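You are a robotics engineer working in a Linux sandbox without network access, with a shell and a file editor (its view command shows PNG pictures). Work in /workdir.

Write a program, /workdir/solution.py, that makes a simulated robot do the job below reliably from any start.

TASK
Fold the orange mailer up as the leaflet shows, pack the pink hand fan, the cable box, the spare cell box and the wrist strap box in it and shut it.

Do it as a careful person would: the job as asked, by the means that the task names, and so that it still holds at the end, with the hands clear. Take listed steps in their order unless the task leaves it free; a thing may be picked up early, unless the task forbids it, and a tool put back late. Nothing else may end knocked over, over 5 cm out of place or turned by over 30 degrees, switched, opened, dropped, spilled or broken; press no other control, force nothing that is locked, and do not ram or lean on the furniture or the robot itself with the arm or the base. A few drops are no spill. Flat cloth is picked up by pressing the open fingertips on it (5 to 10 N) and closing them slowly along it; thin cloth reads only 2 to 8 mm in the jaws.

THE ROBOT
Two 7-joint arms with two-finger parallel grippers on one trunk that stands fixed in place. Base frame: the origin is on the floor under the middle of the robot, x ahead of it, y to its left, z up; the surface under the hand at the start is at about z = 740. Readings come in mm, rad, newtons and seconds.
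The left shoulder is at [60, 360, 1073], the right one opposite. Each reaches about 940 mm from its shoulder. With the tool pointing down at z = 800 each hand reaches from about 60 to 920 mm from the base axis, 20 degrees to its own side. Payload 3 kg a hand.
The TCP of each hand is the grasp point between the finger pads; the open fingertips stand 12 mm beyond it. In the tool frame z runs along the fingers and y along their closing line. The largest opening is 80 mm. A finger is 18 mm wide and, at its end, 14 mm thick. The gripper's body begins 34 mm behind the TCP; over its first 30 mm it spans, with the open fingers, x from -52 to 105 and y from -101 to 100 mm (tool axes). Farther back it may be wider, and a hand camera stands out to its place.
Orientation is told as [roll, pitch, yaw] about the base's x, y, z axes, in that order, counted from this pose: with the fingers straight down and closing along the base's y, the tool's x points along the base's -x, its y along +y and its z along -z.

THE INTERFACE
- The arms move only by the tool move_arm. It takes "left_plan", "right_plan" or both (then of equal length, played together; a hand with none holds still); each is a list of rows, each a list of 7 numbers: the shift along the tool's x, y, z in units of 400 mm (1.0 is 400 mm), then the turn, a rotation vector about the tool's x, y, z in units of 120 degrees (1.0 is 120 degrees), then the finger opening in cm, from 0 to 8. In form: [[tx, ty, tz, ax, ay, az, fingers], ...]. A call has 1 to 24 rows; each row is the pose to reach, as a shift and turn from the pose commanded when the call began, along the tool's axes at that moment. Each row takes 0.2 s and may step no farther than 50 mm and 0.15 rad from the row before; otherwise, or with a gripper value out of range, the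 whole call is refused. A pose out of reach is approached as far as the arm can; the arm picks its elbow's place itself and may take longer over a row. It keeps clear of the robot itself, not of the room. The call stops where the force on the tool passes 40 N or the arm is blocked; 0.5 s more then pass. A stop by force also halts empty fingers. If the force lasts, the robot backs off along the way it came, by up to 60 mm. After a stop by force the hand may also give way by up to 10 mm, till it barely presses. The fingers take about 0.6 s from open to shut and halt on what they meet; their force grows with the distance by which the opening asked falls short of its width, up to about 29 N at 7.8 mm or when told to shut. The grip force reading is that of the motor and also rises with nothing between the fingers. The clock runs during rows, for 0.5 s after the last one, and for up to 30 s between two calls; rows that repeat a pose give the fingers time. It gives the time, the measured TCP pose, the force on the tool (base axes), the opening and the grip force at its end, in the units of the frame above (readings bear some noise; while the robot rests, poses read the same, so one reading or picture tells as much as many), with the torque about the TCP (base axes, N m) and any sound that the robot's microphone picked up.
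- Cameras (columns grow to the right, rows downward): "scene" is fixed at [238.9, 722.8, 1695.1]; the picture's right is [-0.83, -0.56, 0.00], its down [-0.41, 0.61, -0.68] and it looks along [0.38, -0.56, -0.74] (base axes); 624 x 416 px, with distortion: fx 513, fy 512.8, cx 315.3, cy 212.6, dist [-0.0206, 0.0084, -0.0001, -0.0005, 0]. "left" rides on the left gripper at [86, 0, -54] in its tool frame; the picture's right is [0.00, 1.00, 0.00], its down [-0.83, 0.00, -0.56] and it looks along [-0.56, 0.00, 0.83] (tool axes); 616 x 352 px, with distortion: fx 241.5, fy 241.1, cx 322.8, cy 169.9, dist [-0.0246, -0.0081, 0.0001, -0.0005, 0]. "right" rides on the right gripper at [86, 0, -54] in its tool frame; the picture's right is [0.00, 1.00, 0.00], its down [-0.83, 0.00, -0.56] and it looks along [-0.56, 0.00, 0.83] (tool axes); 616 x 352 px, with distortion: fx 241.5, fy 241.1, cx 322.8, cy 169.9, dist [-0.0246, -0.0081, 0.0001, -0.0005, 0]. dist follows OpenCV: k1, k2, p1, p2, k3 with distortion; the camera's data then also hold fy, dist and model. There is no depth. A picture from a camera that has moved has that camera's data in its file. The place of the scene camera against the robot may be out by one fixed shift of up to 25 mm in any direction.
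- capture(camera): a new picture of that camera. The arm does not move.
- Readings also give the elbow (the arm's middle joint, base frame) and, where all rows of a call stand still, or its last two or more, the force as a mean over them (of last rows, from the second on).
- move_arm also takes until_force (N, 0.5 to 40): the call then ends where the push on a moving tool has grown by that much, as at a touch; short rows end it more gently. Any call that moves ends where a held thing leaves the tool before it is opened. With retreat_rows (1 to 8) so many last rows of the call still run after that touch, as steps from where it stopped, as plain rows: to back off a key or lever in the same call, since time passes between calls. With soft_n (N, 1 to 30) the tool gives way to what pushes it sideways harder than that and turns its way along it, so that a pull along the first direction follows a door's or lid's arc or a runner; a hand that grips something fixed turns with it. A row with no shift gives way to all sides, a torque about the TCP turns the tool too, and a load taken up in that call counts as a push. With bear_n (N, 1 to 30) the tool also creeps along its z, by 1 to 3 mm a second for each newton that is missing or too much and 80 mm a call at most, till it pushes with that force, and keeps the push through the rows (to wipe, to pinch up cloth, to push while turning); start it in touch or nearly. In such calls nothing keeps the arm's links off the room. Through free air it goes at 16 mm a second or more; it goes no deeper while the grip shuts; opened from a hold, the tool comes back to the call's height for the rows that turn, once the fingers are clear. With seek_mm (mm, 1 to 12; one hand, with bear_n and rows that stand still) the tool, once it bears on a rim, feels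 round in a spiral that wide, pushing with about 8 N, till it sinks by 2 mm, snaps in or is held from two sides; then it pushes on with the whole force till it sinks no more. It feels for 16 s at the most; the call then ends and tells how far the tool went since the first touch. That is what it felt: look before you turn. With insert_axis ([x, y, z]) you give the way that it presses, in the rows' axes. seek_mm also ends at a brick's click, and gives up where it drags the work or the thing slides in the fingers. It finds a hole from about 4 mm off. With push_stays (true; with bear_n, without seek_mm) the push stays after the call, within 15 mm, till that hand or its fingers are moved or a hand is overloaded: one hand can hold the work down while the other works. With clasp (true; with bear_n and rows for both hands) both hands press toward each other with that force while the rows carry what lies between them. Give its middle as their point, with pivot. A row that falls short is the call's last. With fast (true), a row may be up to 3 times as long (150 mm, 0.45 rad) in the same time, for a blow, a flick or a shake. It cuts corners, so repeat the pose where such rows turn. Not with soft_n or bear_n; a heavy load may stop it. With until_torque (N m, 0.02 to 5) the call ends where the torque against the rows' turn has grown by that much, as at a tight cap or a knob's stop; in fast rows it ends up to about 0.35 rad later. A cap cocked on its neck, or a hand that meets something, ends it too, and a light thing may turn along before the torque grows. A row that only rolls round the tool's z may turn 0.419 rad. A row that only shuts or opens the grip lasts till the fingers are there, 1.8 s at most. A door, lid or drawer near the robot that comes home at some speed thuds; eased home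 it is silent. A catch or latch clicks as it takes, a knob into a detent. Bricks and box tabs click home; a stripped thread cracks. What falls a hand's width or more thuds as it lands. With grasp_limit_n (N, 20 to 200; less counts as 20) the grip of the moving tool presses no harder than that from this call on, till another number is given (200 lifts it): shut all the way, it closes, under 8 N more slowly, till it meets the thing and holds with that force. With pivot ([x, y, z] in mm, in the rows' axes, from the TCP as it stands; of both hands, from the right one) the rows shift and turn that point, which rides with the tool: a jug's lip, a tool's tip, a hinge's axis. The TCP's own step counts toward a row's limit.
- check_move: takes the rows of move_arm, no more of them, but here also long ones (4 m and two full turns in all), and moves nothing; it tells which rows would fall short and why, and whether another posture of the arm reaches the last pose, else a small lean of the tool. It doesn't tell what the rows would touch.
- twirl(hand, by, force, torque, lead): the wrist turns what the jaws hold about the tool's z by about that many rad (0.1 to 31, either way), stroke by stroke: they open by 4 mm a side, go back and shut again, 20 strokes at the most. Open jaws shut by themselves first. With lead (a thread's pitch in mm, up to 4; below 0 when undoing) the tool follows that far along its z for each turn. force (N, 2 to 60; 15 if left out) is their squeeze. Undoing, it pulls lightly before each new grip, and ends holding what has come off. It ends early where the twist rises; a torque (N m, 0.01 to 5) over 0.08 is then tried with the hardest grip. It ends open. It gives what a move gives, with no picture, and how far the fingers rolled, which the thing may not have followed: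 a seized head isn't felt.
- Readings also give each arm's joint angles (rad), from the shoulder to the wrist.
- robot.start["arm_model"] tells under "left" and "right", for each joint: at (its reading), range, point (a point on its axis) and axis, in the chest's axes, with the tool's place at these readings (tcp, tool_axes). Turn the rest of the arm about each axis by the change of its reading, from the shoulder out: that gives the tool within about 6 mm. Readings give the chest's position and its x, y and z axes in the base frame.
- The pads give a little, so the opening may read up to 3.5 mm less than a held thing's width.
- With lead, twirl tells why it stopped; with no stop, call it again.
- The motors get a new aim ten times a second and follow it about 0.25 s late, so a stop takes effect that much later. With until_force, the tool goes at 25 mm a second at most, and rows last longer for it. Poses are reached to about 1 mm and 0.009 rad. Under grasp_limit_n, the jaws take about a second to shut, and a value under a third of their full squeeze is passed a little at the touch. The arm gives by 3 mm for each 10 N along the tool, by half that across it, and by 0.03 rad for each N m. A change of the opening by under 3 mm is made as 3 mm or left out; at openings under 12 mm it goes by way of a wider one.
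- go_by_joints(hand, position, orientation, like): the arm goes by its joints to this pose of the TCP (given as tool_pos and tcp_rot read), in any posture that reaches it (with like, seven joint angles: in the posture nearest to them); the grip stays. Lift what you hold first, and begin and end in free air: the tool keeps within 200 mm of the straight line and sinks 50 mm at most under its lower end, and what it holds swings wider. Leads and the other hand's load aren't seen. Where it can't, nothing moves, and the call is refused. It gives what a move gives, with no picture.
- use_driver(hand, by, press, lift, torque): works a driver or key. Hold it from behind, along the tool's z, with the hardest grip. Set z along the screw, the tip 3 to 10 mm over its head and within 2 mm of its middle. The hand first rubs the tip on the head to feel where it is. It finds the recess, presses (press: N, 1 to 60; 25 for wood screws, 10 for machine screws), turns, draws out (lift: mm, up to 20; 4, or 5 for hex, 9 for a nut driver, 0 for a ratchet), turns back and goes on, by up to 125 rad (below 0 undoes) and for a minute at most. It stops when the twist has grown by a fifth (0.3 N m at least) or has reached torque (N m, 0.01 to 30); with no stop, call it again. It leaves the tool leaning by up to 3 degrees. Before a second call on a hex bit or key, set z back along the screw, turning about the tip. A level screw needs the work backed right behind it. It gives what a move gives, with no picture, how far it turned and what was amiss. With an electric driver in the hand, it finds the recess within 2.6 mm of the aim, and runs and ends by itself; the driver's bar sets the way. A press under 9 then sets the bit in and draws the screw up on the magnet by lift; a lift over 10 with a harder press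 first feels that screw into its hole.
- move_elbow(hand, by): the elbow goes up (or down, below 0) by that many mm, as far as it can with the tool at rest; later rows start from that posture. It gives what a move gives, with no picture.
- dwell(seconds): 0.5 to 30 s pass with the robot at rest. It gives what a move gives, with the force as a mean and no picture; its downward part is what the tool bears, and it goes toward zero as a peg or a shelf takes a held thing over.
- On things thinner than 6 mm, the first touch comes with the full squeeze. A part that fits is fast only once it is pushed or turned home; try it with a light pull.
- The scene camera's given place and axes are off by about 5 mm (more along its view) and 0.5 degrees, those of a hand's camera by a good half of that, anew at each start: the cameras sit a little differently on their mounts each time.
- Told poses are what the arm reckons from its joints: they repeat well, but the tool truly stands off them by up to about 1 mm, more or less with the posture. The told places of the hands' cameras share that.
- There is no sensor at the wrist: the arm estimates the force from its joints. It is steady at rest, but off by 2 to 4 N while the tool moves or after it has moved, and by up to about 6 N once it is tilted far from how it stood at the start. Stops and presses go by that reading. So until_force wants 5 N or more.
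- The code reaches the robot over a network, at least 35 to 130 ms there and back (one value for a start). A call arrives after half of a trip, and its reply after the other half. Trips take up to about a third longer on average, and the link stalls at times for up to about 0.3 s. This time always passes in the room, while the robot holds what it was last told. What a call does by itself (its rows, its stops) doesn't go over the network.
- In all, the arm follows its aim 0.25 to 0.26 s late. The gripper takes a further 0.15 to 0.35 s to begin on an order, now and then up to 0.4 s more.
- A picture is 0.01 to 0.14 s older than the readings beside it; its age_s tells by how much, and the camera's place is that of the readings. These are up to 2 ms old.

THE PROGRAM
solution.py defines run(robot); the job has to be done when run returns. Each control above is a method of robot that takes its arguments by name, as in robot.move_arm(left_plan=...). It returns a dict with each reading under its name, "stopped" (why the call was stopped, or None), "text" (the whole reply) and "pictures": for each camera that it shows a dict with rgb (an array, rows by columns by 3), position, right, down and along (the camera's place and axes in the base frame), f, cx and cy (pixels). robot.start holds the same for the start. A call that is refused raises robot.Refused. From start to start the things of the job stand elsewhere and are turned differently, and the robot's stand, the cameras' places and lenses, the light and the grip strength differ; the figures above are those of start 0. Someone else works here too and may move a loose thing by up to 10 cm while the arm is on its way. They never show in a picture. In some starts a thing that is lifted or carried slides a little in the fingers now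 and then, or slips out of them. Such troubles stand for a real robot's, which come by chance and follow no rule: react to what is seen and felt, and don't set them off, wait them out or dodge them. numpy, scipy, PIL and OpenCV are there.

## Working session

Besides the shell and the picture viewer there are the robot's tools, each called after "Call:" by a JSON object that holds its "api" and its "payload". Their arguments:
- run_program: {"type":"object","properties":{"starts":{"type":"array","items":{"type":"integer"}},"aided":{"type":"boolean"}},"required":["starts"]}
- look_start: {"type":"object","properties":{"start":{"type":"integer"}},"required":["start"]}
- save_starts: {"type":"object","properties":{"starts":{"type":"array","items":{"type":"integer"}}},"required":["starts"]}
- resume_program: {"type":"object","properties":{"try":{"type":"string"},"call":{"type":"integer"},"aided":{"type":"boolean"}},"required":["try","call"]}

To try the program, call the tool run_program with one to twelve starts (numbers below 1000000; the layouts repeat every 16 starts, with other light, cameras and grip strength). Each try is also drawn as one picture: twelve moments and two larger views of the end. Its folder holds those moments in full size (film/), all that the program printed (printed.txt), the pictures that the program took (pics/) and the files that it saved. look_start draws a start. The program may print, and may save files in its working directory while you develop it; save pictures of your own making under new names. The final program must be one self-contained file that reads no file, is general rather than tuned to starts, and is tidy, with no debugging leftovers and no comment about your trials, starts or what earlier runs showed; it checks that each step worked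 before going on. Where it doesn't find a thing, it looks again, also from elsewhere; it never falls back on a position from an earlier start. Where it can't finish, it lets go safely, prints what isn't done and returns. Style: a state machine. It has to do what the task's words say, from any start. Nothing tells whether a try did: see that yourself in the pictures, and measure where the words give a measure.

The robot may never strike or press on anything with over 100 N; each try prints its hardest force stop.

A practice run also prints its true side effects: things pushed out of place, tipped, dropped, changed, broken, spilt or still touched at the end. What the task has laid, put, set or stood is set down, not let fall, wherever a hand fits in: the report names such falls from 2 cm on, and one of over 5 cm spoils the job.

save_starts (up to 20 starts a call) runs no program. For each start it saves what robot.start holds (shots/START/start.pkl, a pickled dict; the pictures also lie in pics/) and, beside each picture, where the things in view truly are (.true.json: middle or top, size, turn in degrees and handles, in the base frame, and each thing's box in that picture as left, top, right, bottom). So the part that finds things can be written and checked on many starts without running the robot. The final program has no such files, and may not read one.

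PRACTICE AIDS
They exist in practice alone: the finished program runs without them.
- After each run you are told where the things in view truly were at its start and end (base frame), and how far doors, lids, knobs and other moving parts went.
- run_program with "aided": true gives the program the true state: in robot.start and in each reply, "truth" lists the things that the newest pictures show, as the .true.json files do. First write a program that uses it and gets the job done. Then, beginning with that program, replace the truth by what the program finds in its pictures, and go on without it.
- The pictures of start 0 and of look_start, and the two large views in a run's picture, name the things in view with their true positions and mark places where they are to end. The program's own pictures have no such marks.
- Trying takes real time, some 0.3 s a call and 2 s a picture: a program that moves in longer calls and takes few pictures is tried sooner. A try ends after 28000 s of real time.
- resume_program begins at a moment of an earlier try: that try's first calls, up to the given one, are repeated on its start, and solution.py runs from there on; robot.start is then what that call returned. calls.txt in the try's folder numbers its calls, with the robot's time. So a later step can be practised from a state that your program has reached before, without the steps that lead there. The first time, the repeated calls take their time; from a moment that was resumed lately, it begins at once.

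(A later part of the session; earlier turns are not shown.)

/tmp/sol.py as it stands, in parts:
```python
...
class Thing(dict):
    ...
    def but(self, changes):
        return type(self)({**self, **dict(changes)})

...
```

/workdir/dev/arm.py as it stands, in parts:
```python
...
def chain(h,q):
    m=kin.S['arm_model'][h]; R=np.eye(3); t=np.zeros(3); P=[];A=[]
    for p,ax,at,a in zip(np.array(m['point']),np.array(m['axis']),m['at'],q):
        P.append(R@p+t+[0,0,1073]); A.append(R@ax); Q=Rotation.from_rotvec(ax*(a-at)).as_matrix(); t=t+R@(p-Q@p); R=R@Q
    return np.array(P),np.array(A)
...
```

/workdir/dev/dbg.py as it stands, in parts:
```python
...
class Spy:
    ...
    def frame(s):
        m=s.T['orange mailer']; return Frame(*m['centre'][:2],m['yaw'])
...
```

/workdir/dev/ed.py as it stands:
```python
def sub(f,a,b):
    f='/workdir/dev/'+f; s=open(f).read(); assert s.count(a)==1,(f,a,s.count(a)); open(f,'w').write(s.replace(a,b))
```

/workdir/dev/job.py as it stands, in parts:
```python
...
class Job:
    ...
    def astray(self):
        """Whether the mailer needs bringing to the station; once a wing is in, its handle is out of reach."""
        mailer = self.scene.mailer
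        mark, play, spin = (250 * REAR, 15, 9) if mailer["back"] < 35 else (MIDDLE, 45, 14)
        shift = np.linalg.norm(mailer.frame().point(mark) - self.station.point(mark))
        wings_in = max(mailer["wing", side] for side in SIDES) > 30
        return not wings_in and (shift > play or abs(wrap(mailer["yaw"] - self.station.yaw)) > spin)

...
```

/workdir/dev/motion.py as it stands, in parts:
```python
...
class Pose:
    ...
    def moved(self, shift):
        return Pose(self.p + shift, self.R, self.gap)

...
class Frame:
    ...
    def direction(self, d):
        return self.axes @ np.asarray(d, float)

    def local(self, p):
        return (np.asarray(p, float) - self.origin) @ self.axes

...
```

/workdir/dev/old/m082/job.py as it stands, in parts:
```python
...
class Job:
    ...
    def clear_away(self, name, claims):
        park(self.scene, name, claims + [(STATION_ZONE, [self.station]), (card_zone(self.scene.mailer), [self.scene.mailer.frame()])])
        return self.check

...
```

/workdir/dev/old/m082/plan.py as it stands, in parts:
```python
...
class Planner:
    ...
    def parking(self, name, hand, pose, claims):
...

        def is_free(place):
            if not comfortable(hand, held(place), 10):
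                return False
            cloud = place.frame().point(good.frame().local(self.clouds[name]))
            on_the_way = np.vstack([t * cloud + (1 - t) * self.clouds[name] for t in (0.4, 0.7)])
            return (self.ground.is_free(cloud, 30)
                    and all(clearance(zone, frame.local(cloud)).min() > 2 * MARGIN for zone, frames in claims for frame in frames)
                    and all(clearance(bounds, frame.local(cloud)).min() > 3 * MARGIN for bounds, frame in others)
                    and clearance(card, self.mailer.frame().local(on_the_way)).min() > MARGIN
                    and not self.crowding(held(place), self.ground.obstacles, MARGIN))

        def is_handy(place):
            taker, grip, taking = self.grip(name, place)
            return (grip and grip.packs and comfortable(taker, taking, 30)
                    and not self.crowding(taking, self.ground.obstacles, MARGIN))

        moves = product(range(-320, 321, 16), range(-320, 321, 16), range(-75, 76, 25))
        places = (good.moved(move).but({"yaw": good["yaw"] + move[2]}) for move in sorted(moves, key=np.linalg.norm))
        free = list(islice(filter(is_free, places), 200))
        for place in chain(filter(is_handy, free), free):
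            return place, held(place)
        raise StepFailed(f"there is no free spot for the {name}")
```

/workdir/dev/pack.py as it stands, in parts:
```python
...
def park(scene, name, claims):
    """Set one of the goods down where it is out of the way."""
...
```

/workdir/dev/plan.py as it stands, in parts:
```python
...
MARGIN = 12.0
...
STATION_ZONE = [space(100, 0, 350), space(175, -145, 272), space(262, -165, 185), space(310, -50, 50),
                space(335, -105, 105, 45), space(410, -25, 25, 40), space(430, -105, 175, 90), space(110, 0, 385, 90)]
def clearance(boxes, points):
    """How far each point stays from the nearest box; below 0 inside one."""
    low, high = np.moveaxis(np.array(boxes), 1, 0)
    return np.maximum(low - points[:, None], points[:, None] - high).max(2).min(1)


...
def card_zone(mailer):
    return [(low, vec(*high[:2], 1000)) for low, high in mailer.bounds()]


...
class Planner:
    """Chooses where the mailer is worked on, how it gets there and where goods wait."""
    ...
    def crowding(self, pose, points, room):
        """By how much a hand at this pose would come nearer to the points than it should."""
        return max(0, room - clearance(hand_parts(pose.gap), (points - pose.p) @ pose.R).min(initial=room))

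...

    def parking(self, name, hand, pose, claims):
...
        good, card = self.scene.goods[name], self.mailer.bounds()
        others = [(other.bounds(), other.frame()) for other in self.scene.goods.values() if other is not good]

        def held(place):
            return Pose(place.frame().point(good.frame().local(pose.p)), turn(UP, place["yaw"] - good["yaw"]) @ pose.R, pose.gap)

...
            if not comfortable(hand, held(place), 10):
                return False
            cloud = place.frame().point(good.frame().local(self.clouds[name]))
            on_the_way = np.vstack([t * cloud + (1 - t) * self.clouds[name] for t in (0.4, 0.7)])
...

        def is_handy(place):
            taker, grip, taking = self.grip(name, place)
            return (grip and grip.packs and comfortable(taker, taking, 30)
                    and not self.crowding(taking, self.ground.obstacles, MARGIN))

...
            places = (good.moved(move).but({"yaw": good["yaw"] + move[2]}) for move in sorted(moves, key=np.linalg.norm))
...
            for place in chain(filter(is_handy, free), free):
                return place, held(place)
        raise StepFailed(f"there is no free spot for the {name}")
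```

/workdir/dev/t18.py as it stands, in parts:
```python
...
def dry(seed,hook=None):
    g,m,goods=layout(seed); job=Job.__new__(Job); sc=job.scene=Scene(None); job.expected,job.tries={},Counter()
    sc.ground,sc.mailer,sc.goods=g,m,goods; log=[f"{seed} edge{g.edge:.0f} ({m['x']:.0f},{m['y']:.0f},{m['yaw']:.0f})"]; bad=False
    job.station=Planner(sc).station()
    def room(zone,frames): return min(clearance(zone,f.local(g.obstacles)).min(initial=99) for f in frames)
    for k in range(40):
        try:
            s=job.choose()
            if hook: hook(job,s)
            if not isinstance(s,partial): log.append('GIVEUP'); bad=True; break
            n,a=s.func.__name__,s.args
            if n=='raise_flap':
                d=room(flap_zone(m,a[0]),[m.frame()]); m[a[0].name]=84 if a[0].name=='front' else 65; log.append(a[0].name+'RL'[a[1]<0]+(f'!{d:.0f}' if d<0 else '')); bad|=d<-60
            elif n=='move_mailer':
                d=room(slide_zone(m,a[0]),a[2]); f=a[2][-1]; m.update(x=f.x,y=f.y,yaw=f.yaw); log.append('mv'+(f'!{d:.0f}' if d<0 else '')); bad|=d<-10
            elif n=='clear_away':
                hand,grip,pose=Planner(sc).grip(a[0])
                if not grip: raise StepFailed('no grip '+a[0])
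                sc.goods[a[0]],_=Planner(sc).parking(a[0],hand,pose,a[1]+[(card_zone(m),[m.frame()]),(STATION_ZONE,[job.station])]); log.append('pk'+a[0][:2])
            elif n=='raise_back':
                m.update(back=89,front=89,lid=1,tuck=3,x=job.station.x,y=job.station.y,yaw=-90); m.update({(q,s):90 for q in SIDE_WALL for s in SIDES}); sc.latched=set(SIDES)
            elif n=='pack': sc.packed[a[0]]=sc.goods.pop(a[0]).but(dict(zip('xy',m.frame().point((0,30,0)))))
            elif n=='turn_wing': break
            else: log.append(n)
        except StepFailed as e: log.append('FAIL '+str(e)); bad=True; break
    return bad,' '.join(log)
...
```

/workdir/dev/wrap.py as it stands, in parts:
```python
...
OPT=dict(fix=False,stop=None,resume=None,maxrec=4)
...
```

View /workdir/v/a.png

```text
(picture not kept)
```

```bash
cd /workdir/dev; python - <<'EOF'
from ed import sub
sub('plan.py','''    def parking(self, name, hand, pose, claims):
        """The nearest place for one of the goods outside all claims, each a zone with its frames,
        and the pose there of the hand that holds it."""''','''    def parking(self, name, hand, pose, claims):
        """The nearest place for one of the goods outside all claims, each a zone with its frames, and the
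        pose there of the hand that holds it. On a crowded table the last claim and some margin are given up."""''')
sub('plan.py','def is_free(place):','def is_free(claims, margin, place):')
sub('plan.py','''            return (self.ground.is_free(cloud, 30)
                    and all(clearance(zone, frame.local(cloud)).min() > 2 * MARGIN for zone, frames in claims for frame in frames)
                    and all(clearance(bounds, frame.local(cloud)).min() > 3 * MARGIN for bounds, frame in others)
                    and clearance(card, self.mailer.frame().local(on_the_way)).min() > MARGIN
                    and not self.crowding(held(place), self.ground.obstacles, MARGIN))
''','''            return (self.ground.is_free(cloud, 2.5 * margin)
                    and all(clearance(zone, frame.local(cloud)).min() > 2 * margin for zone, frames in claims for frame in frames)
                    and all(clearance(bounds, frame.local(cloud)).min() > 3 * margin for bounds, frame in others)
                    and clearance(card, self.mailer.frame().local(on_the_way)).min() > margin
                    and not self.crowding(held(place), self.ground.obstacles, margin))
''')
sub('plan.py','''        moves = product(range(-320, 321, 16), range(-320, 321, 16), range(-75, 76, 25))
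        places = (good.moved(move).but({"yaw": good["yaw"] + move[2]}) for move in sorted(moves, key=np.linalg.norm))
        free = list(islice(filter(is_free, places), 200))
        for place in chain(filter(is_handy, free), free):
            return place, held(place)
''','''        for kept, margin, far in ((claims, MARGIN, 320), (claims[:-1], 0.7 * MARGIN, 480)):
            moves = product(range(-far, far + 1, 16), range(-far, far + 1, 16), range(-75, 76, 25))
            places = (good.moved(move).but({"yaw": good["yaw"] + move[2]}) for move in sorted(moves, key=np.linalg.norm))
            free = list(islice(filter(partial(is_free, kept, margin), places), 200))
            for place in chain(filter(is_handy, free), free):
                return place, held(place)
''')
sub('job.py','''        park(self.scene, name, claims + [(STATION_ZONE, [self.station]), (card_zone(self.scene.mailer), [self.scene.mailer.frame()])])
''','''        mailer = self.scene.mailer
        park(self.scene, name, claims + [(card_zone(mailer), [mailer.frame()]), (STATION_ZONE, [self.station])])
''')
sub('t18.py',"[(STATION_ZONE,[job.station]),(card_zone(m),[m.frame()])]","[(card_zone(m),[m.frame()]),(STATION_ZONE,[job.station])]")
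sub('t18.py',"bad|=d<-10\n            elif n=='move","bad|=d<-60\n            elif n=='move")
EOF
(OMP_NUM_THREADS=1 timeout 550 python t18.py 0 100 > /tmp/a.txt 2>&1 &  OMP_NUM_THREADS=1 timeout 550 python t18.py 100 100 > /tmp/b.txt 2>&1; wait); cat /tmp/a.txt /tmp/b.txt | grep -c ^ok;  cat /tmp/a.txt /tmp/b.txt | grep -E 'BAD|!|rror|mv.*mv.*mv.*mv'
```

```text
200
ok 9 edge345 (574,20,133) frontL!-34 mv tuckR mv 1s
ok 14 edge300 (549,30,119) frontL!-8 mv tuckR pksp mv 3s
ok 31 edge245 (483,-200,-10) pksp frontR tuckL!-7 mv pkha pkwr 3s
ok 34 edge400 (665,-15,54) tuckL mv!-1 frontR mv 1s
ok 40 edge250 (432,-74,-47) tuckL!-42 pksp mv frontR mv pkha 5s
ok 116 edge245 (484,35,162) frontL!-4 mv!-3 tuckR pkca mv pkha 3s
ok 125 edge350 (616,-31,127) frontL!-10 pkha mv tuckR mv 4s
ok 132 edge245 (559,25,138) frontL!-55 pksp mv!-9 tuckR mv 4s
ok 135 edge250 (503,87,147) pkha frontL!-29 mv tuckR mv 3s
ok 137 edge345 (575,-21,129) frontL!-18 pkca mv tuckR mv pkha 4s
```

```bash
cd /workdir/dev; python - <<'EOF'
from ed import sub
sub('t18.py',"m.update(x=f.x,y=f.y,yaw=f.yaw); log","e=np.random.default_rng(seed+k).normal(size=3); m.update(x=f.x+4*e[0],y=f.y+4*e[1],yaw=f.yaw+1.2*e[2]); log")
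EOF
(OMP_NUM_THREADS=1 timeout 560 python t18.py 200 170 > /tmp/a.txt 2>&1 &  OMP_NUM_THREADS=1 timeout 560 python t18.py 400 170 > /tmp/b.txt 2>&1; wait); cat /tmp/a.txt /tmp/b.txt | grep -c ^ok;  cat /tmp/a.txt /tmp/b.txt | grep -E 'BAD|rror|mv.*mv.*mv.*mv'
```

```text
332
BAD 346 edge400 (580,-128,-95) frontL FAIL there is no free spot for the wrist strap box 5s
BAD 347 edge350 (466,-120,-53) tuckL!-32 pkwr mv!-11 frontR mv 3s
BAD 367 edge245 (474,3,1) frontR FAIL there is no free spot for the hand fan 5s
BAD 505 edge345 (645,-111,126) FAIL the mailer can't be brought into reach 1s
BAD 509 edge350 (689,-151,50) tuckL mv!-33 frontR pkha mv 4s
```

```bash
cd /workdir; cat dev/wrap.py dev/use dev/build.py
```

```text
"debug wrapper: logs calls and truth, saves views and job states"
import sys,time,json
sys.path.insert(0,'/workdir/dev')
import job as J, scene as S, motion
from dbg import *
from shots import true_mailer,fine_mailer,NAMES,TN
from functools import partial
OPT=dict(fix=False,stop=None,resume=None,maxrec=4)
def nm(k): return short(TN[k])
class DScene(S.Scene):
    def view(s,hand):
        spy=s.arms.robot; r=spy.capture(camera=hand); p=dict(r['pictures'][hand]); s.fresh=getattr(s,'fresh',set())|{t['name'] for t in r.get('truth') or []}; t=s.arms.pose(hand)
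        pickle.dump(dict({k:v for k,v in p.items() if k!='rgb'},png=cv2.imencode('.png',p['rgb'])[1],cam=hand,T=dict(spy.T),fresh={t['name'] for t in r.get('truth') or []},tool=(t.p,t.R,t.gap),mount=s.mounts[hand].copy(),tag=sys._getframe(1).f_code.co_name if 'views_from' not in (sys._getframe(1).f_code.co_name,sys._getframe(2).f_code.co_name) else '',state=spy.state,
            mailer=dict(s.mailer or {}),expected=getattr(s,'exp',None)),open(f'view{spy.n:03d}.pkl','wb'))
        v=S.View(p,t,s.mounts[hand])
        if hand not in s.gains: s.gains[hand]=v.white_balance()
        v.rgb*=s.gains[hand]; return v
    def track(s,expected):
        s.exp=dict(expected); s.fresh=set(); spy=s.arms.robot
        vf=s.views_from; keep=[]; s.views_from=lambda p:keep.append(vf(p)) or keep[-1]
        try: super().track(expected)
        finally: s.exp=None; del s.views_from
        m=s.mailer; o=f"  seen {m['x']:.0f},{m['y']:.0f},{m['yaw']:.0f} agree {S.agreement(sum(keep,[]),m,30):.2f} "
        if 'orange mailer' in spy.T:
            t=true_mailer(spy.T); t.update({k:np.nan for k in TN if 'orange mailer '+TN[k] not in s.fresh}); e=[m['x']-t['x'],m['y']-t['y'],wrap(m['yaw']-t['yaw'])]
            o+='err %.1f,%.1f,%.1f '%tuple(e)+' '.join(f"{nm(k)}={m[k]:.0f}/{t[k]:.0f}" for k in TN if k in expected or abs(m[k]-t[k])>12)
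            if OPT['fix']:
                if np.hypot(*e[:2])>3.5 or abs(e[2])>1.5: m.update({k:t[k] for k in S.PLACE}); o+=' FIXPOSE'
                for k in TN:
                    if (m[k] or k in expected) and abs(m[k]-t[k])>14: m[k]=t[k]; o+=' FIX'+nm(k)
        else: o+=' '.join(f"{nm(k)}={m[k]:.0f}" for k in expected)
        for n,g in s.packed.items(): o+=f" {n[:4]}{np.round(m.frame().local(g.frame().origin)[:2]).astype(int).tolist()}" if 'pack' in spy.state or 'stow' in spy.state else ''
        print(o,file=spy.f,flush=True)
import pack
_c=pack.carry_to
def carry_to(arms,hand,frame,pose):
    _c(arms,hand,frame,pose); DJob.me.scene.view(hand)
pack.carry_to=carry_to
import cv2
class DJob(J.Job):
    def __init__(s,robot):
        super().__init__(robot); s.scene=DScene(s.arms); DJob.me=s
    def run(s,state):
        spy=s.arms.robot; rec=0
        while state:
            name=getattr(state,'func',state).__name__; a=getattr(state,'args',())
            label=name+(f"({getattr(a[0],'name',a[0])})" if a else '')
            if name=='choose':
                sc=s.scene; pickle.dump(dict(scene={k:v for k,v in vars(sc).items() if k!='arms'},job={k:v for k,v in vars(s).items() if k not in('arms','scene','tries')},aim=s.arms.aim),open(f'state{spy.n:03d}.pkl','wb'))
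            elif name!='check': print(f"## {spy.n} {label} t={s.arms.reading['clock']:.0f}",file=spy.f,flush=True)
            if name not in('check','choose'): spy.state=label
            if OPT['stop'] and label.startswith(OPT['stop']): return
            try: state=state()
            except (StepFailed,spy.Refused) as e:
                print(f'## FAIL {label}: {e}',file=spy.f,flush=True); print('FAIL',label,str(e)[:70]); state=s.recover; rec+=1
                if rec>OPT['maxrec']: return
        print('## end',spy.n,file=spy.f,flush=True)
def run(robot):
    spy=Spy(robot); spy.Refused=robot.Refused; spy.state=''; job=DJob(spy)
    if OPT['resume']:
        tr,n=OPT['resume']; d=pickle.load(open(f'/workdir/runs/{tr}/state{n:03d}.pkl','rb')); spy.n=n
        vars(job.scene).update(d['scene']); vars(job).update(d['job']); job.arms.aim=d['aim']
        return job.run(job.choose)
    job.run(job.survey)
#!/bin/bash
# make solution.py the debug wrapper with the given options
cat > /workdir/solution.py <<EE
import sys
sys.path.insert(0,'/workdir/dev')
from wrap import run,OPT
OPT.update($1)
EE
"concatenate the modules into the self-contained solution"
import re,sys
DOC='''"""Fold the orange mailer, pack the fan and the three cartons into it and shut it.

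The hand cameras find the blank by fitting a hinged model of it to its outline. The front
wall and the tuck are creased first and then serve as handles to bring the blank square to
the robot; back wall, ears and side walls follow, then the goods, the wings and the lid.
After each step the mailer is looked at again, and the next step follows from what is seen.
Lengths are in mm and angles in degrees unless said otherwise.
"""
'''
HEAD='''import re
from collections import Counter, namedtuple
from contextlib import suppress
from functools import partial
from itertools import chain, cycle, islice, product

import cv2
import numpy as np
from scipy import ndimage
from scipy.spatial.transform import Rotation

'''
parts=[]
for m in 'motion model sight fold scene plan pack job'.split():
    s=open(f'/workdir/dev/{m}.py').read()
    parts.append(re.sub(r'^(import|from) .*\n','',s,flags=re.M).strip('\n'))
open(sys.argv[1] if len(sys.argv)>1 else '/workdir/solution.py','w').write(DOC+HEAD+'\n\n\n'.join(parts)+'\n')
```

```bash
cd /workdir; sed -i 's/from itertools import chain, cycle, islice, product$/from itertools import chain, cycle, islice, product, takewhile/' dev/build.py
cat > solution.py <<'EOF'
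import sys
sys.path.insert(0,'/workdir/dev')
from wrap import run,OPT
import plan
_c=plan.Planner.can_fold
plan.Planner.can_fold=lambda s,flap,frame,l: frame.side*frame.direction(flap.inward)[1]<-0.2 and _c(s,flap,frame,l) if s.mailer['front']<70 and s.mailer['tuck']<50 else _c(s,flap,frame,l)
OPT.update(stop='move_mailer',maxrec=3)
EOF
```

```text
(no output)
```

Call:
{"api": "run_program", "payload": {"starts": [15,0,13,6], "aided": true}}

```text
start 15: the program ran to its end; ended at 77 s after 37 calls; force stops 0; side effects: none; picture: runs/085_start15/film.png
truly, at the start (base frame, mm): orange mailer middle [503.0, -149.0, 741.0], turned -69.0 degrees; pink hand fan middle [370.0, 307.0, 765.0], turned 25.0 degrees; orange mailer inside top [507.0, -148.0, 743.0], turned -69.0 degrees; cable box middle [518.0, -533.0, 750.0], turned 19.0 degrees; spare cell box middle [410.0, -436.0, 752.0], turned -143.0 degrees; wrist strap box middle [590.0, -476.0, 749.0], turned -78.0 degrees; orange mailer right front ear middle [454.0, -318.0, 741.0], turned to -0.0 degrees (shut 90.0, open 0.0); orange mailer left outer wall middle [451.0, -8.0, 741.0], turned to 0.0 degrees (shut 90.0, open 0.0); orange mailer left wall top middle [436.0, 30.0, 741.0], turned to 0.0 degrees (shut 90.0, open 0.0); orange mailer left back ear middle [553.0, 20.0, 741.0], turned to 0.0 degrees (shut 90.0, open 0.0); orange mailer left inner wall middle [422.0, 68.0, 741.0], turned to 0.0 degrees (shut 90.0, open 0.0); orange mailer right inner wall middle [585.0, -367.0, 741.0], turned to 0.0 degrees (shut 90.0, open 0.0); orange mailer right wall top middle [571.0, -329.0, 741.0], turned to 0.0 degrees (shut 90.0, open 0.0); orange mailer right outer wall middle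 [556.0, -291.0, 741.0], turned to 0.0 degrees (shut 90.0, open 0.0); orange mailer left front ear middle [355.0, -54.0, 741.0], turned to -0.0 degrees (shut 90.0, open 0.0); orange mailer back wall middle [603.0, -112.0, 741.0], turned to -0.0 degrees (shut 90.0, open 0.0)
truly, at the end (base frame, mm): orange mailer middle [505.0, -149.0, 742.0], turned -70.0 degrees; pink hand fan middle [370.0, 307.0, 765.0], turned 25.0 degrees; orange mailer inside top [508.0, -147.0, 743.0], turned -70.0 degrees; cable box middle [518.0, -533.0, 750.0], turned 19.0 degrees; spare cell box middle [410.0, -436.0, 752.0], turned -143.0 degrees; wrist strap box middle [590.0, -476.0, 749.0], turned -78.0 degrees; orange mailer right front ear middle [482.0, -308.0, 777.0], turned to -9.3 degrees (shut 90.0, open 0.0); orange mailer right inner wall middle [586.0, -366.0, 742.0], turned to -0.0 degrees (shut 90.0, open 0.0); orange mailer right wall top middle [572.0, -329.0, 742.0], turned to 0.0 degrees (shut 90.0, open 0.0); orange mailer right outer wall middle [557.0, -290.0, 742.0], turned to 0.0 degrees (shut 90.0, open 0.0); orange mailer left inner wall middle [424.0, 69.0, 742.0], turned to -0.0 degrees (shut 90.0, open 0.0); orange mailer left back ear middle [554.0, 20.0, 742.0], turned to 0.0 degrees (shut 90.0, open 0.0); orange mailer left wall top middle [438.0, 31.0, 742.0], turned to -0.0 degrees (shut 90.0, open 0.0); orange mailer left lid wing middle [658.0, 48.0, 742.0], turned to 0.0 degrees (shut 90.0, open 0.0); mailer leaflet middle [754.0, 359.0, 873.0], turned -89.0 degrees; orange mailer right back ear middle [653.0, -245.0, 742.0], turned to 0.0 degrees (shut 90.0, open 0.0)
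truly, parts that move: orange mailer right front ear turns from 90 (shut) to 0 (open) degrees: -0 at the start, -21.7 to -0 on the way, -9.3 at the end; orange mailer left outer wall turns from 90 (shut) to 0 (open) degrees: 0 at the start, 0 to 0 on the way, -0 at the end; orange mailer left wall top turns from 90 (shut) to 0 (open) degrees: 0 at the start, 0 to 0 on the way, -0 at the end; orange mailer left back ear turns from 90 (shut) to 0 (open) degrees: 0 at the start, 0 to 0 on the way, 0 at the end; orange mailer left inner wall turns from 90 (shut) to 0 (open) degrees: 0 at the start, 0 to 0 on the way, -0 at the end; orange mailer right inner wall turns from 90 (shut) to 0 (open) degrees: 0 at the start, 0 to 0 on the way, -0 at the end; orange mailer right wall top turns from 90 (shut) to 0 (open) degrees: 0 at the start, 0 to 0 on the way, 0 at the end; orange mailer right outer wall turns from 90 (shut) to 0 (open) degrees: 0 at the start, 0 to 0 on the way, 0 at the end

start 0: the program ran to its end; ended at 78 s after 35 calls; force stops 0; side effects: none; picture: runs/085_start0/film.png
truly, at the start (base frame, mm): orange mailer middle [472.0, -23.0, 741.0], turned -72.0 degrees; pink hand fan middle [521.0, 294.0, 765.0], turned -18.0 degrees; orange mailer inside top [476.0, -22.0, 743.0], turned -72.0 degrees; cable box middle [686.0, -324.0, 750.0], turned 23.0 degrees; spare cell box middle [523.0, -380.0, 752.0], turned 20.0 degrees; wrist strap box middle [377.0, -296.0, 749.0], turned 16.0 degrees; orange mailer left outer wall middle [425.0, 120.0, 741.0], turned to 0.0 degrees (shut 90.0, open 0.0); orange mailer left front ear middle [328.0, 77.0, 741.0], turned to -0.0 degrees (shut 90.0, open 0.0); orange mailer right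 inner wall middle [546.0, -244.0, 741.0], turned to 0.0 degrees (shut 90.0, open 0.0); orange mailer left wall top middle [412.0, 159.0, 741.0], turned to 0.0 degrees (shut 90.0, open 0.0); orange mailer front wall middle [371.0, -57.0, 741.0], turned to 0.0 degrees (shut 90.0, open 0.0); orange mailer left inner wall middle [399.0, 197.0, 741.0], turned to 0.0 degrees (shut 90.0, open 0.0); orange mailer right wall top middle [533.0, -205.0, 741.0], turned to 0.0 degrees (shut 90.0, open 0.0); orange mailer left back ear middle [527.0, 144.0, 741.0], turned to 0.0 degrees (shut 90.0, open 0.0); orange mailer back wall middle [574.0, 10.0, 741.0], turned to -0.0 degrees (shut 90.0, open 0.0); orange mailer right outer wall middle [520.0, -167.0, 741.0], turned to -0.0 degrees (shut 90.0, open 0.0)
truly, at the end (base frame, mm): orange mailer middle [473.0, -23.0, 741.0], turned -72.0 degrees; pink hand fan middle [521.0, 294.0, 765.0], turned -18.0 degrees; orange mailer inside top [477.0, -22.0, 743.0], turned -72.0 degrees; cable box middle [686.0, -324.0, 750.0], turned 23.0 degrees; spare cell box middle [523.0, -380.0, 752.0], turned 20.0 degrees; wrist strap box middle [377.0, -296.0, 749.0], turned 16.0 degrees; orange mailer right front ear middle [446.0, -181.0, 777.0], turned to -7.5 degrees (shut 90.0, open 0.0); orange mailer right inner wall middle [547.0, -243.0, 742.0], turned to 0.0 degrees (shut 90.0, open 0.0); orange mailer left inner wall middle [400.0, 197.0, 742.0], turned to -0.0 degrees (shut 90.0, open 0.0); orange mailer right wall top middle [534.0, -205.0, 742.0], turned to 0.0 degrees (shut 90.0, open 0.0); orange mailer left back ear middle [529.0, 144.0, 742.0], turned to 0.0 degrees (shut 90.0, open 0.0); orange mailer left wall top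 middle [413.0, 159.0, 742.0], turned to 0.0 degrees (shut 90.0, open 0.0); orange mailer right outer wall middle [521.0, -166.0, 742.0], turned to 0.0 degrees (shut 90.0, open 0.0); orange mailer left outer wall middle [426.0, 120.0, 742.0], turned to 0.0 degrees (shut 90.0, open 0.0); orange mailer left lid wing middle [634.0, 168.0, 742.0], turned to 0.0 degrees (shut 90.0, open 0.0); orange mailer left front ear middle [357.0, 87.0, 777.0], turned to -7.5 degrees (shut 90.0, open 0.0)
truly, parts that move: orange mailer left outer wall turns from 90 (shut) to 0 (open) degrees: 0 at the start, 0 to 0.1 on the way, 0 at the end; orange mailer left front ear turns from 90 (shut) to 0 (open) degrees: -0 at the start, -19 to -0 on the way, -7.5 at the end; orange mailer right inner wall turns from 90 (shut) to 0 (open) degrees: 0 at the start, 0 to 0 on the way, 0 at the end; orange mailer left wall top turns from 90 (shut) to 0 (open) degrees: 0 at the start, 0 to 0 on the way, 0 at the end; orange mailer front wall turns from 90 (shut) to 0 (open) degrees: 0 at the start, 0 to 143.4 on the way, 85.2 at the end; orange mailer left inner wall turns from 90 (shut) to 0 (open) degrees: 0 at the start, 0 to 0 on the way, -0 at the end; orange mailer right wall top turns from 90 (shut) to 0 (open) degrees: 0 at the start, 0 to 0 on the way, 0 at the end; orange mailer left back ear turns from 90 (shut) to 0 (open) degrees: 0 at the start, 0 to 0 on the way, 0 at the end

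start 13: the program ran to its end; ended at 57 s after 35 calls; force stops 0; side effects: sample box lid is still touched; sample box flap is still touched; picture: runs/085_start13/film.png
truly, at the start (base frame, mm): orange mailer middle [695.0, -172.0, 741.0], turned 66.0 degrees; pink hand fan middle [522.0, 263.0, 765.0], turned -37.0 degrees; orange mailer inside top [692.0, -170.0, 743.0], turned 66.0 degrees; cable box middle [438.0, -464.0, 750.0], turned -165.0 degrees; spare cell box middle [740.0, -499.0, 752.0], turned -100.0 degrees; wrist strap box middle [646.0, -516.0, 749.0], turned 93.0 degrees; orange mailer right lid wing middle [553.0, 33.0, 741.0], turned to 0.0 degrees (shut 90.0, open 0.0); orange mailer right back ear middle [656.0, 0.0, 741.0], turned to 0.0 degrees (shut 90.0, open 0.0); orange mailer left inner wall middle [602.0, -385.0, 741.0], turned to 0.0 degrees (shut 90.0, open 0.0); orange mailer lid middle [502.0, -87.0, 741.0], turned to 0.0 degrees (shut 90.0, open 0.0); orange mailer back wall middle [598.0, -129.0, 741.0], turned to -0.0 degrees (shut 90.0, open 0.0); orange mailer left wall top middle [618.0, -348.0, 741.0], turned to 0.0 degrees (shut 90.0, open 0.0); orange mailer left back ear middle [542.0, -259.0, 741.0], turned to 0.0 degrees (shut 90.0, open 0.0); orange mailer tuck flap middle [409.0, -46.0, 741.0], turned to -0.0 degrees (shut 90.0, open 0.0); orange mailer right outer wall middle [756.0, -34.0, 741.0], turned to 0.0 degrees (shut 90.0, open 0.0); orange mailer right wall top middle [772.0, 4.0, 741.0], turned to 0.0 degrees (shut 90.0, open 0.0)
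truly, at the end (base frame, mm): orange mailer middle [695.0, -172.0, 742.0], turned 66.0 degrees; pink hand fan middle [522.0, 263.0, 765.0], turned -37.0 degrees; orange mailer inside top [692.0, -170.0, 743.0], turned 66.0 degrees; cable box middle [438.0, -464.0, 750.0], turned -165.0 degrees; spare cell box middle [740.0, -499.0, 752.0], turned -100.0 degrees; wrist strap box middle [646.0, -516.0, 749.0], turned 93.0 degrees; orange mailer lid middle [502.0, -87.0, 741.0], turned to 0.0 degrees (shut 90.0, open 0.0); orange mailer tuck flap middle [409.0, -46.0, 741.0], turned to -0.0 degrees (shut 90.0, open 0.0); orange mailer back wall middle [598.0, -129.0, 741.0], turned to -0.0 degrees (shut 90.0, open 0.0); orange mailer left lid wing middle [449.0, -206.0, 742.0], turned to 0.0 degrees (shut 90.0, open 0.0); orange mailer right lid wing middle [553.0, 33.0, 742.0], turned to 0.0 degrees (shut 90.0, open 0.0); orange mailer left back ear middle [542.0, -259.0, 742.0], turned to 0.0 degrees (shut 90.0, open 0.0); orange mailer right back ear middle [656.0, 0.0, 742.0], turned to 0.0 degrees (shut 90.0, open 0.0); orange mailer left outer wall middle [635.0, -310.0, 741.0], turned to 0.0 degrees (shut 90.0, open 0.0); orange mailer right outer wall middle [756.0, -34.0, 742.0], turned to -0.0 degrees (shut 90.0, open 0.0); orange mailer right wall top middle [772.0, 4.0, 742.0], turned to 0.0 degrees (shut 90.0, open 0.0)
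truly, parts that move: orange mailer right lid wing turns from 90 (shut) to 0 (open) degrees: 0 at the start, 0 to 0 on the way, 0 at the end; orange mailer right back ear turns from 90 (shut) to 0 (open) degrees: 0 at the start, 0 to 0 on the way, 0 at the end; orange mailer left inner wall turns from 90 (shut) to 0 (open) degrees: 0 at the start, 0 to 0 on the way, 0 at the end; orange mailer lid turns from 90 (shut) to 0 (open) degrees: 0 at the start, 0 to 0 on the way, 0 at the end; orange mailer back wall turns from 90 (shut) to 0 (open) degrees: -0 at the start, -0 to -0 on the way, -0 at the end; orange mailer left wall top turns from 90 (shut) to 0 (open) degrees: 0 at the start, 0 to 0 on the way, 0 at the end; orange mailer left back ear turns from 90 (shut) to 0 (open) degrees: 0 at the start, 0 to 0 on the way, 0 at the end; orange mailer tuck flap turns from 90 (shut) to 0 (open) degrees: -0 at the start, -0 to -0 on the way, -0 at the end
FAIL raise_flap(tuck) the fingers found no edge to push on
FAIL recover row 1 was out of reach
FAIL recover row 1 was out of reach
FAIL recover row 1 was out of reach

start 6: the program ran to its end; ended at 56 s after 32 calls; force stops 0; side effects: sample box is still touched; sample box front is still touched; picture: runs/085_start6/film.png
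truly, at the start (base frame, mm): orange mailer middle [535.0, -44.0, 741.0], turned -117.0 degrees; pink hand fan middle [511.0, 290.0, 765.0], turned -20.0 degrees; orange mailer inside top [539.0, -46.0, 743.0], turned -117.0 degrees; cable box middle [484.0, -512.0, 750.0], turned 135.0 degrees; spare cell box middle [584.0, -453.0, 752.0], turned 48.0 degrees; wrist strap box middle [388.0, -394.0, 749.0], turned -59.0 degrees; orange mailer right inner wall middle [430.0, -251.0, 741.0], turned to 0.0 degrees (shut 90.0, open 0.0); orange mailer right wall top middle [448.0, -215.0, 741.0], turned to 0.0 degrees (shut 90.0, open 0.0); orange mailer right outer wall middle [467.0, -179.0, 741.0], turned to -0.0 degrees (shut 90.0, open 0.0); orange mailer right back ear middle [565.0, -217.0, 741.0], turned to 0.0 degrees (shut 90.0, open 0.0); orange mailer right front ear middle [377.0, -122.0, 741.0], turned to -0.0 degrees (shut 90.0, open 0.0); orange mailer front wall middle [440.0, 4.0, 741.0], turned to 0.0 degrees (shut 90.0, open 0.0); orange mailer right lid wing middle [666.0, -256.0, 741.0], turned to 0.0 degrees (shut 90.0, open 0.0); orange mailer left front ear middle [505.0, 130.0, 741.0], turned to -0.0 degrees (shut 90.0, open 0.0); orange mailer left outer wall middle [603.0, 91.0, 741.0], turned to 0.0 degrees (shut 90.0, open 0.0); orange mailer back wall middle [630.0, -92.0, 741.0], turned to -0.0 degrees (shut 90.0, open 0.0)
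truly, at the end (base frame, mm): orange mailer middle [537.0, -45.0, 742.0], turned -117.0 degrees; pink hand fan middle [511.0, 290.0, 765.0], turned -20.0 degrees; orange mailer inside top [540.0, -47.0, 743.0], turned -117.0 degrees; cable box middle [484.0, -512.0, 750.0], turned 135.0 degrees; spare cell box middle [584.0, -453.0, 752.0], turned 48.0 degrees; wrist strap box middle [388.0, -394.0, 749.0], turned -59.0 degrees; orange mailer front wall middle [470.0, -11.0, 778.0], turned to 81.0 degrees (shut 90.0, open 0.0); orange mailer back wall middle [632.0, -93.0, 741.0], turned to 0.0 degrees (shut 90.0, open 0.0); orange mailer right front ear middle [406.0, -137.0, 777.0], turned to 0.0 degrees (shut 90.0, open 0.0); orange mailer left back ear middle [694.0, 34.0, 742.0], turned to 0.0 degrees (shut 90.0, open 0.0); orange mailer left outer wall middle [605.0, 90.0, 742.0], turned to 0.5 degrees (shut 90.0, open 0.0); orange mailer left front ear middle [534.0, 115.0, 777.0], turned to 0.0 degrees (shut 90.0, open 0.0); orange mailer lid middle [726.0, -140.0, 741.0], turned to -0.0 degrees (shut 90.0, open 0.0); orange mailer right back ear middle [567.0, -218.0, 742.0], turned to 0.0 degrees (shut 90.0, open 0.0); orange mailer right outer wall middle [469.0, -180.0, 742.0], turned to 0.5 degrees (shut 90.0, open 0.0); orange mailer left wall top middle [623.0, 126.0, 742.0], turned to 0.0 degrees (shut 90.0, open 0.0)
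truly, parts that move: orange mailer right inner wall turns from 90 (shut) to 0 (open) degrees: 0 at the start, 0 to 0 on the way, 0 at the end; orange mailer right wall top turns from 90 (shut) to 0 (open) degrees: 0 at the start, 0 to 0 on the way, 0 at the end; orange mailer right outer wall turns from 90 (shut) to 0 (open) degrees: -0 at the start, -0 to 0.5 on the way, 0.5 at the end; orange mailer right back ear turns from 90 (shut) to 0 (open) degrees: 0 at the start, 0 to 0 on the way, 0 at the end; orange mailer right front ear turns from 90 (shut) to 0 (open) degrees: -0 at the start, -0 to -0 on the way, 0 at the end; orange mailer front wall turns from 90 (shut) to 0 (open) degrees: 0 at the start, 0 to 81 on the way, 81 at the end; orange mailer right lid wing turns from 90 (shut) to 0 (open) degrees: 0 at the start, 0 to 0 on the way, 0 at the end; orange mailer left front ear turns from 90 (shut) to 0 (open) degrees: -0 at the start, -0 to -0 on the way, 0 at the end
FAIL raise_flap(front) row 15 was out of reach
FAIL recover row 1 was out of reach
FAIL recover row 1 was out of reach
FAIL recover row 1 was out of reach
```

```bash
cd /workdir; cp dev/old/solution_082.py solution.py; ls runs/085_start13; for r in 13 6; do echo == $r; tail -22 runs/085_start$r/log.txt | cut -c1-420; done; sed -n 1,45p dev/dbg.py
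```

```text
calls.txt
film
film.png
joints.txt
log.txt
pics
printed.txt
solution.py
state015.pkl
view002.pkl
view003.pkl
view005.pkl
view006.pkl
view008.pkl
view009.pkl
view014.pkl
view015.pkl
view017.pkl
== 13
21  r[9.6,368.0,12.0]F[0,2,4]g50  rJ3=2.31 rsw-31
22  r[9.2,358.3,12.7]F[-1,2,-2]g50  rJ3=2.30 rsw-32
23  r[9.6,357.1,12.7]F[-2,6,-2]g50  rJ3=2.30 rsw-32
24  r[9.6,356.8,12.6]F[-2,9,1]g50  rJ3=2.30 rsw-32
25  r[9.6,356.8,12.6]F[-2,9,1]g50  rJ3=2.30 rsw-32
26  r[9.6,356.8,12.6]F[-2,9,0]g50  rJ3=2.30 rsw-32
27  r[9.6,356.8,12.6]F[-2,9,1]g50  rJ3=2.30 rsw-32
28  r[9.6,356.8,12.6]F[-2,9,1]g50  rJ3=2.30 rsw-32
29  r[9.6,356.8,12.6]F[-2,9,1]g50  rJ3=2.30 rsw-32
## FAIL raise_flap(tuck): the fingers found no edge to push on
## 29 recover t=52
30  r[9.6,356.8,12.6]F[-2,9,0]g50  rJ3=2.30 rsw-32
31  r[9.6,356.8,12.6]F[-2,9,1]g50  rJ3=2.30 rsw-32 !right hand out of reach,approached as far as the arm can: row 1 (row 1: the arm would meet the other arm; short by 9.0 mm and 0.0 rad)
## FAIL recover: row 1 was out of reach
## 31 recover t=54
32  r[9.6,356.8,12.5]F[-2,9,1]g50  rJ3=2.30 rsw-32
33  r[9.6,356.8,12.5]F[-2,9,0]g50  rJ3=2.30 rsw-32 !right hand out of reach,approached as far as the arm can: row 1 (row 1: the arm would meet the other arm; short by 9.0 mm and 0.0 rad)
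## FAIL recover: row 1 was out of reach
## 33 recover t=56
34  r[9.6,356.8,12.5]F[-2,9,1]g50  rJ3=2.30 rsw-32
35  r[9.6,356.8,12.5]F[-2,9,1]g50  rJ3=2.30 rsw-32 !right hand out of reach,approached as far as the arm can: row 1 (row 1: the arm would meet the other arm; short by 9.0 mm and 0.0 rad)
## FAIL recover: row 1 was out of reach
== 6
18  l[-12.7,50.4,23.9]F[0,0,1]g80 
19  l[-13.0,50.6,17.1]F[-1,-2,23]g80 
20  r[11.6,-163.7,18.4]F[2,0,1]g50 
21  r[11.2,-163.6,12.2]F[3,0,5]g50 
22  r[11.2,-154.9,12.7]F[2,-2,0]g50 
23  r[11.9,-153.7,13.0]F[2,-6,0]g50 
24  r[11.8,-153.4,12.9]F[2,-12,3]g50 
25  r[11.2,-153.3,17.4]F[1,-13,-1]g50 M[537,-45,741]-117t0 F=7
26  r[11.2,-92.9,73.1]F[1,-5,-1]g50 F=81 !right hand out of reach,approached as far as the arm can: row 15 (row 15: the arm would meet the other arm; short by 6.0 mm and 0.0 rad)
## FAIL raise_flap(front): row 15 was out of reach
## 26 recover t=51
27  r[11.2,-92.8,73.1]F[1,-5,-1]g50 
28  r[11.2,-93.4,76.4]F[2,-5,-1]g50  !right hand out of reach,approached as far as the arm can: row 1 (row 1: the arm would meet the other arm; short by 6.0 mm and 0.0 rad)
## FAIL recover: row 1 was out of reach
## 28 recover t=52
29  r[11.3,-93.3,76.3]F[2,-5,-1]g50 
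30  r[11.3,-93.3,76.3]F[2,-5,-1]g50  !right hand out of reach,approached as far as the arm can: row 1 (row 1: the arm would meet the other arm; short by 9.0 mm and 0.0 rad)
## FAIL recover: row 1 was out of reach
## 30 recover t=54
31  r[11.3,-93.3,76.4]F[2,-5,-1]g50 
32  r[11.3,-93.3,76.4]F[2,-5,-1]g50  !right hand out of reach,approached as far as the arm can: row 1 (row 1: the arm would meet the other arm; short by 9.0 mm and 0.0 rad)
## FAIL recover: row 1 was out of reach
import numpy as np
from motion import *
import shape
SH={'left ':'L','right ':'R','outer wall':'out','inner wall':'in','wall top':'top','front ear':'fe','back ear':'be','front wall':'F','back wall':'B','lid wing':'w','tuck flap':'tuck','orange mailer ':''}
def short(n):
    for a,b in SH.items(): n=n.replace(a,b)
    return n
LIM=[[-2.86,2.86],[-1.73,1.73],[-2.86,2.86],[0.105,3.037],[-2.86,2.86],[-0.576,3.124],[-3.648,2.077]]
STD=('clock','left_','right_','chest','left joints allow','right joints allow','stops so far')
def swivel(r,h):
    "elbow's angle out of the upright plane through shoulder and wrist; >0 outward"
    import kin
    P=kin.fk(h,r[h+'_joint angles'],True)[2]; a=unit(P[4]-P[0]); e=P[3]-P[0]; side=unit(np.cross(a,UP))*MIRROR[h]; up=unit(UP-a*a[2])
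    return np.degrees(np.arctan2(e@side,e@up))
class Spy:
    """wraps robot: logs each call to log.txt, keeps truth"""
    def __init__(s,robot):
        s.r=robot; s.start=robot.start; s.T={}; s.A={}; s.n=0; s.f=open('log.txt','w'); s.tag=''; s.M=None; s.lastM=''; s.warn=''; s.quiet=False; s.last=robot.start; s.note(robot.start,'start',HANDS)
    def note(s,r,name,hands):
        ch=[]
        for t in r.get('truth') or []:
            s.T[t['name']]=t
            if 'now' in t:
                k=short(t['name'])
                if abs(t['now']-s.A.get(k,0))>0.9: ch.append(f"{k}={t['now']:.0f}"); s.A[k]=t['now']
        o=f"{s.n} {s.tag} "; s.tag=''
        m=s.T.get('orange mailer')
        if m: s.M=Frame(*m['centre'][:2],m['yaw'])
        if name=='capture':
            if ch: print(o+'cap '+' '.join(ch),file=s.f,flush=True)
            return
        M=s.M or Frame(0,0,0)
        for h in hands:
            o+=f"{h[0]}{np.round(M.local(r[h+'_tool_pos']),1).tolist()}F{np.round(r[h+'_contact_force']@M.axes).astype(int).tolist()}g{r[h+'_grip_width']:.{int(7<r[h+'_grip_width']<13)}f} "
        if m:
            ms=f"M{[int(v) for v in m['centre']]}{m['yaw']:.0f}t{m['tilt']} ".replace('742]','741]')
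            if ms!=s.lastM: o+=ms; s.lastM=ms
        o+=' '.join(sorted(ch))+s.warn; s.warn=''
        for h in hands:
            for i,q in enumerate(r[h+'_joint angles']):
                lo,hi=LIM[i]
                if min(q-lo,hi-q)<0.12 or (i==2 and abs(q)>1.7): o+=f' {h[0]}J{i+1}={q:.2f}'
        for h in hands:
            w=swivel(r,h)
            if abs(w)>12: o+=f' {h[0]}sw{w:.0f}'
```

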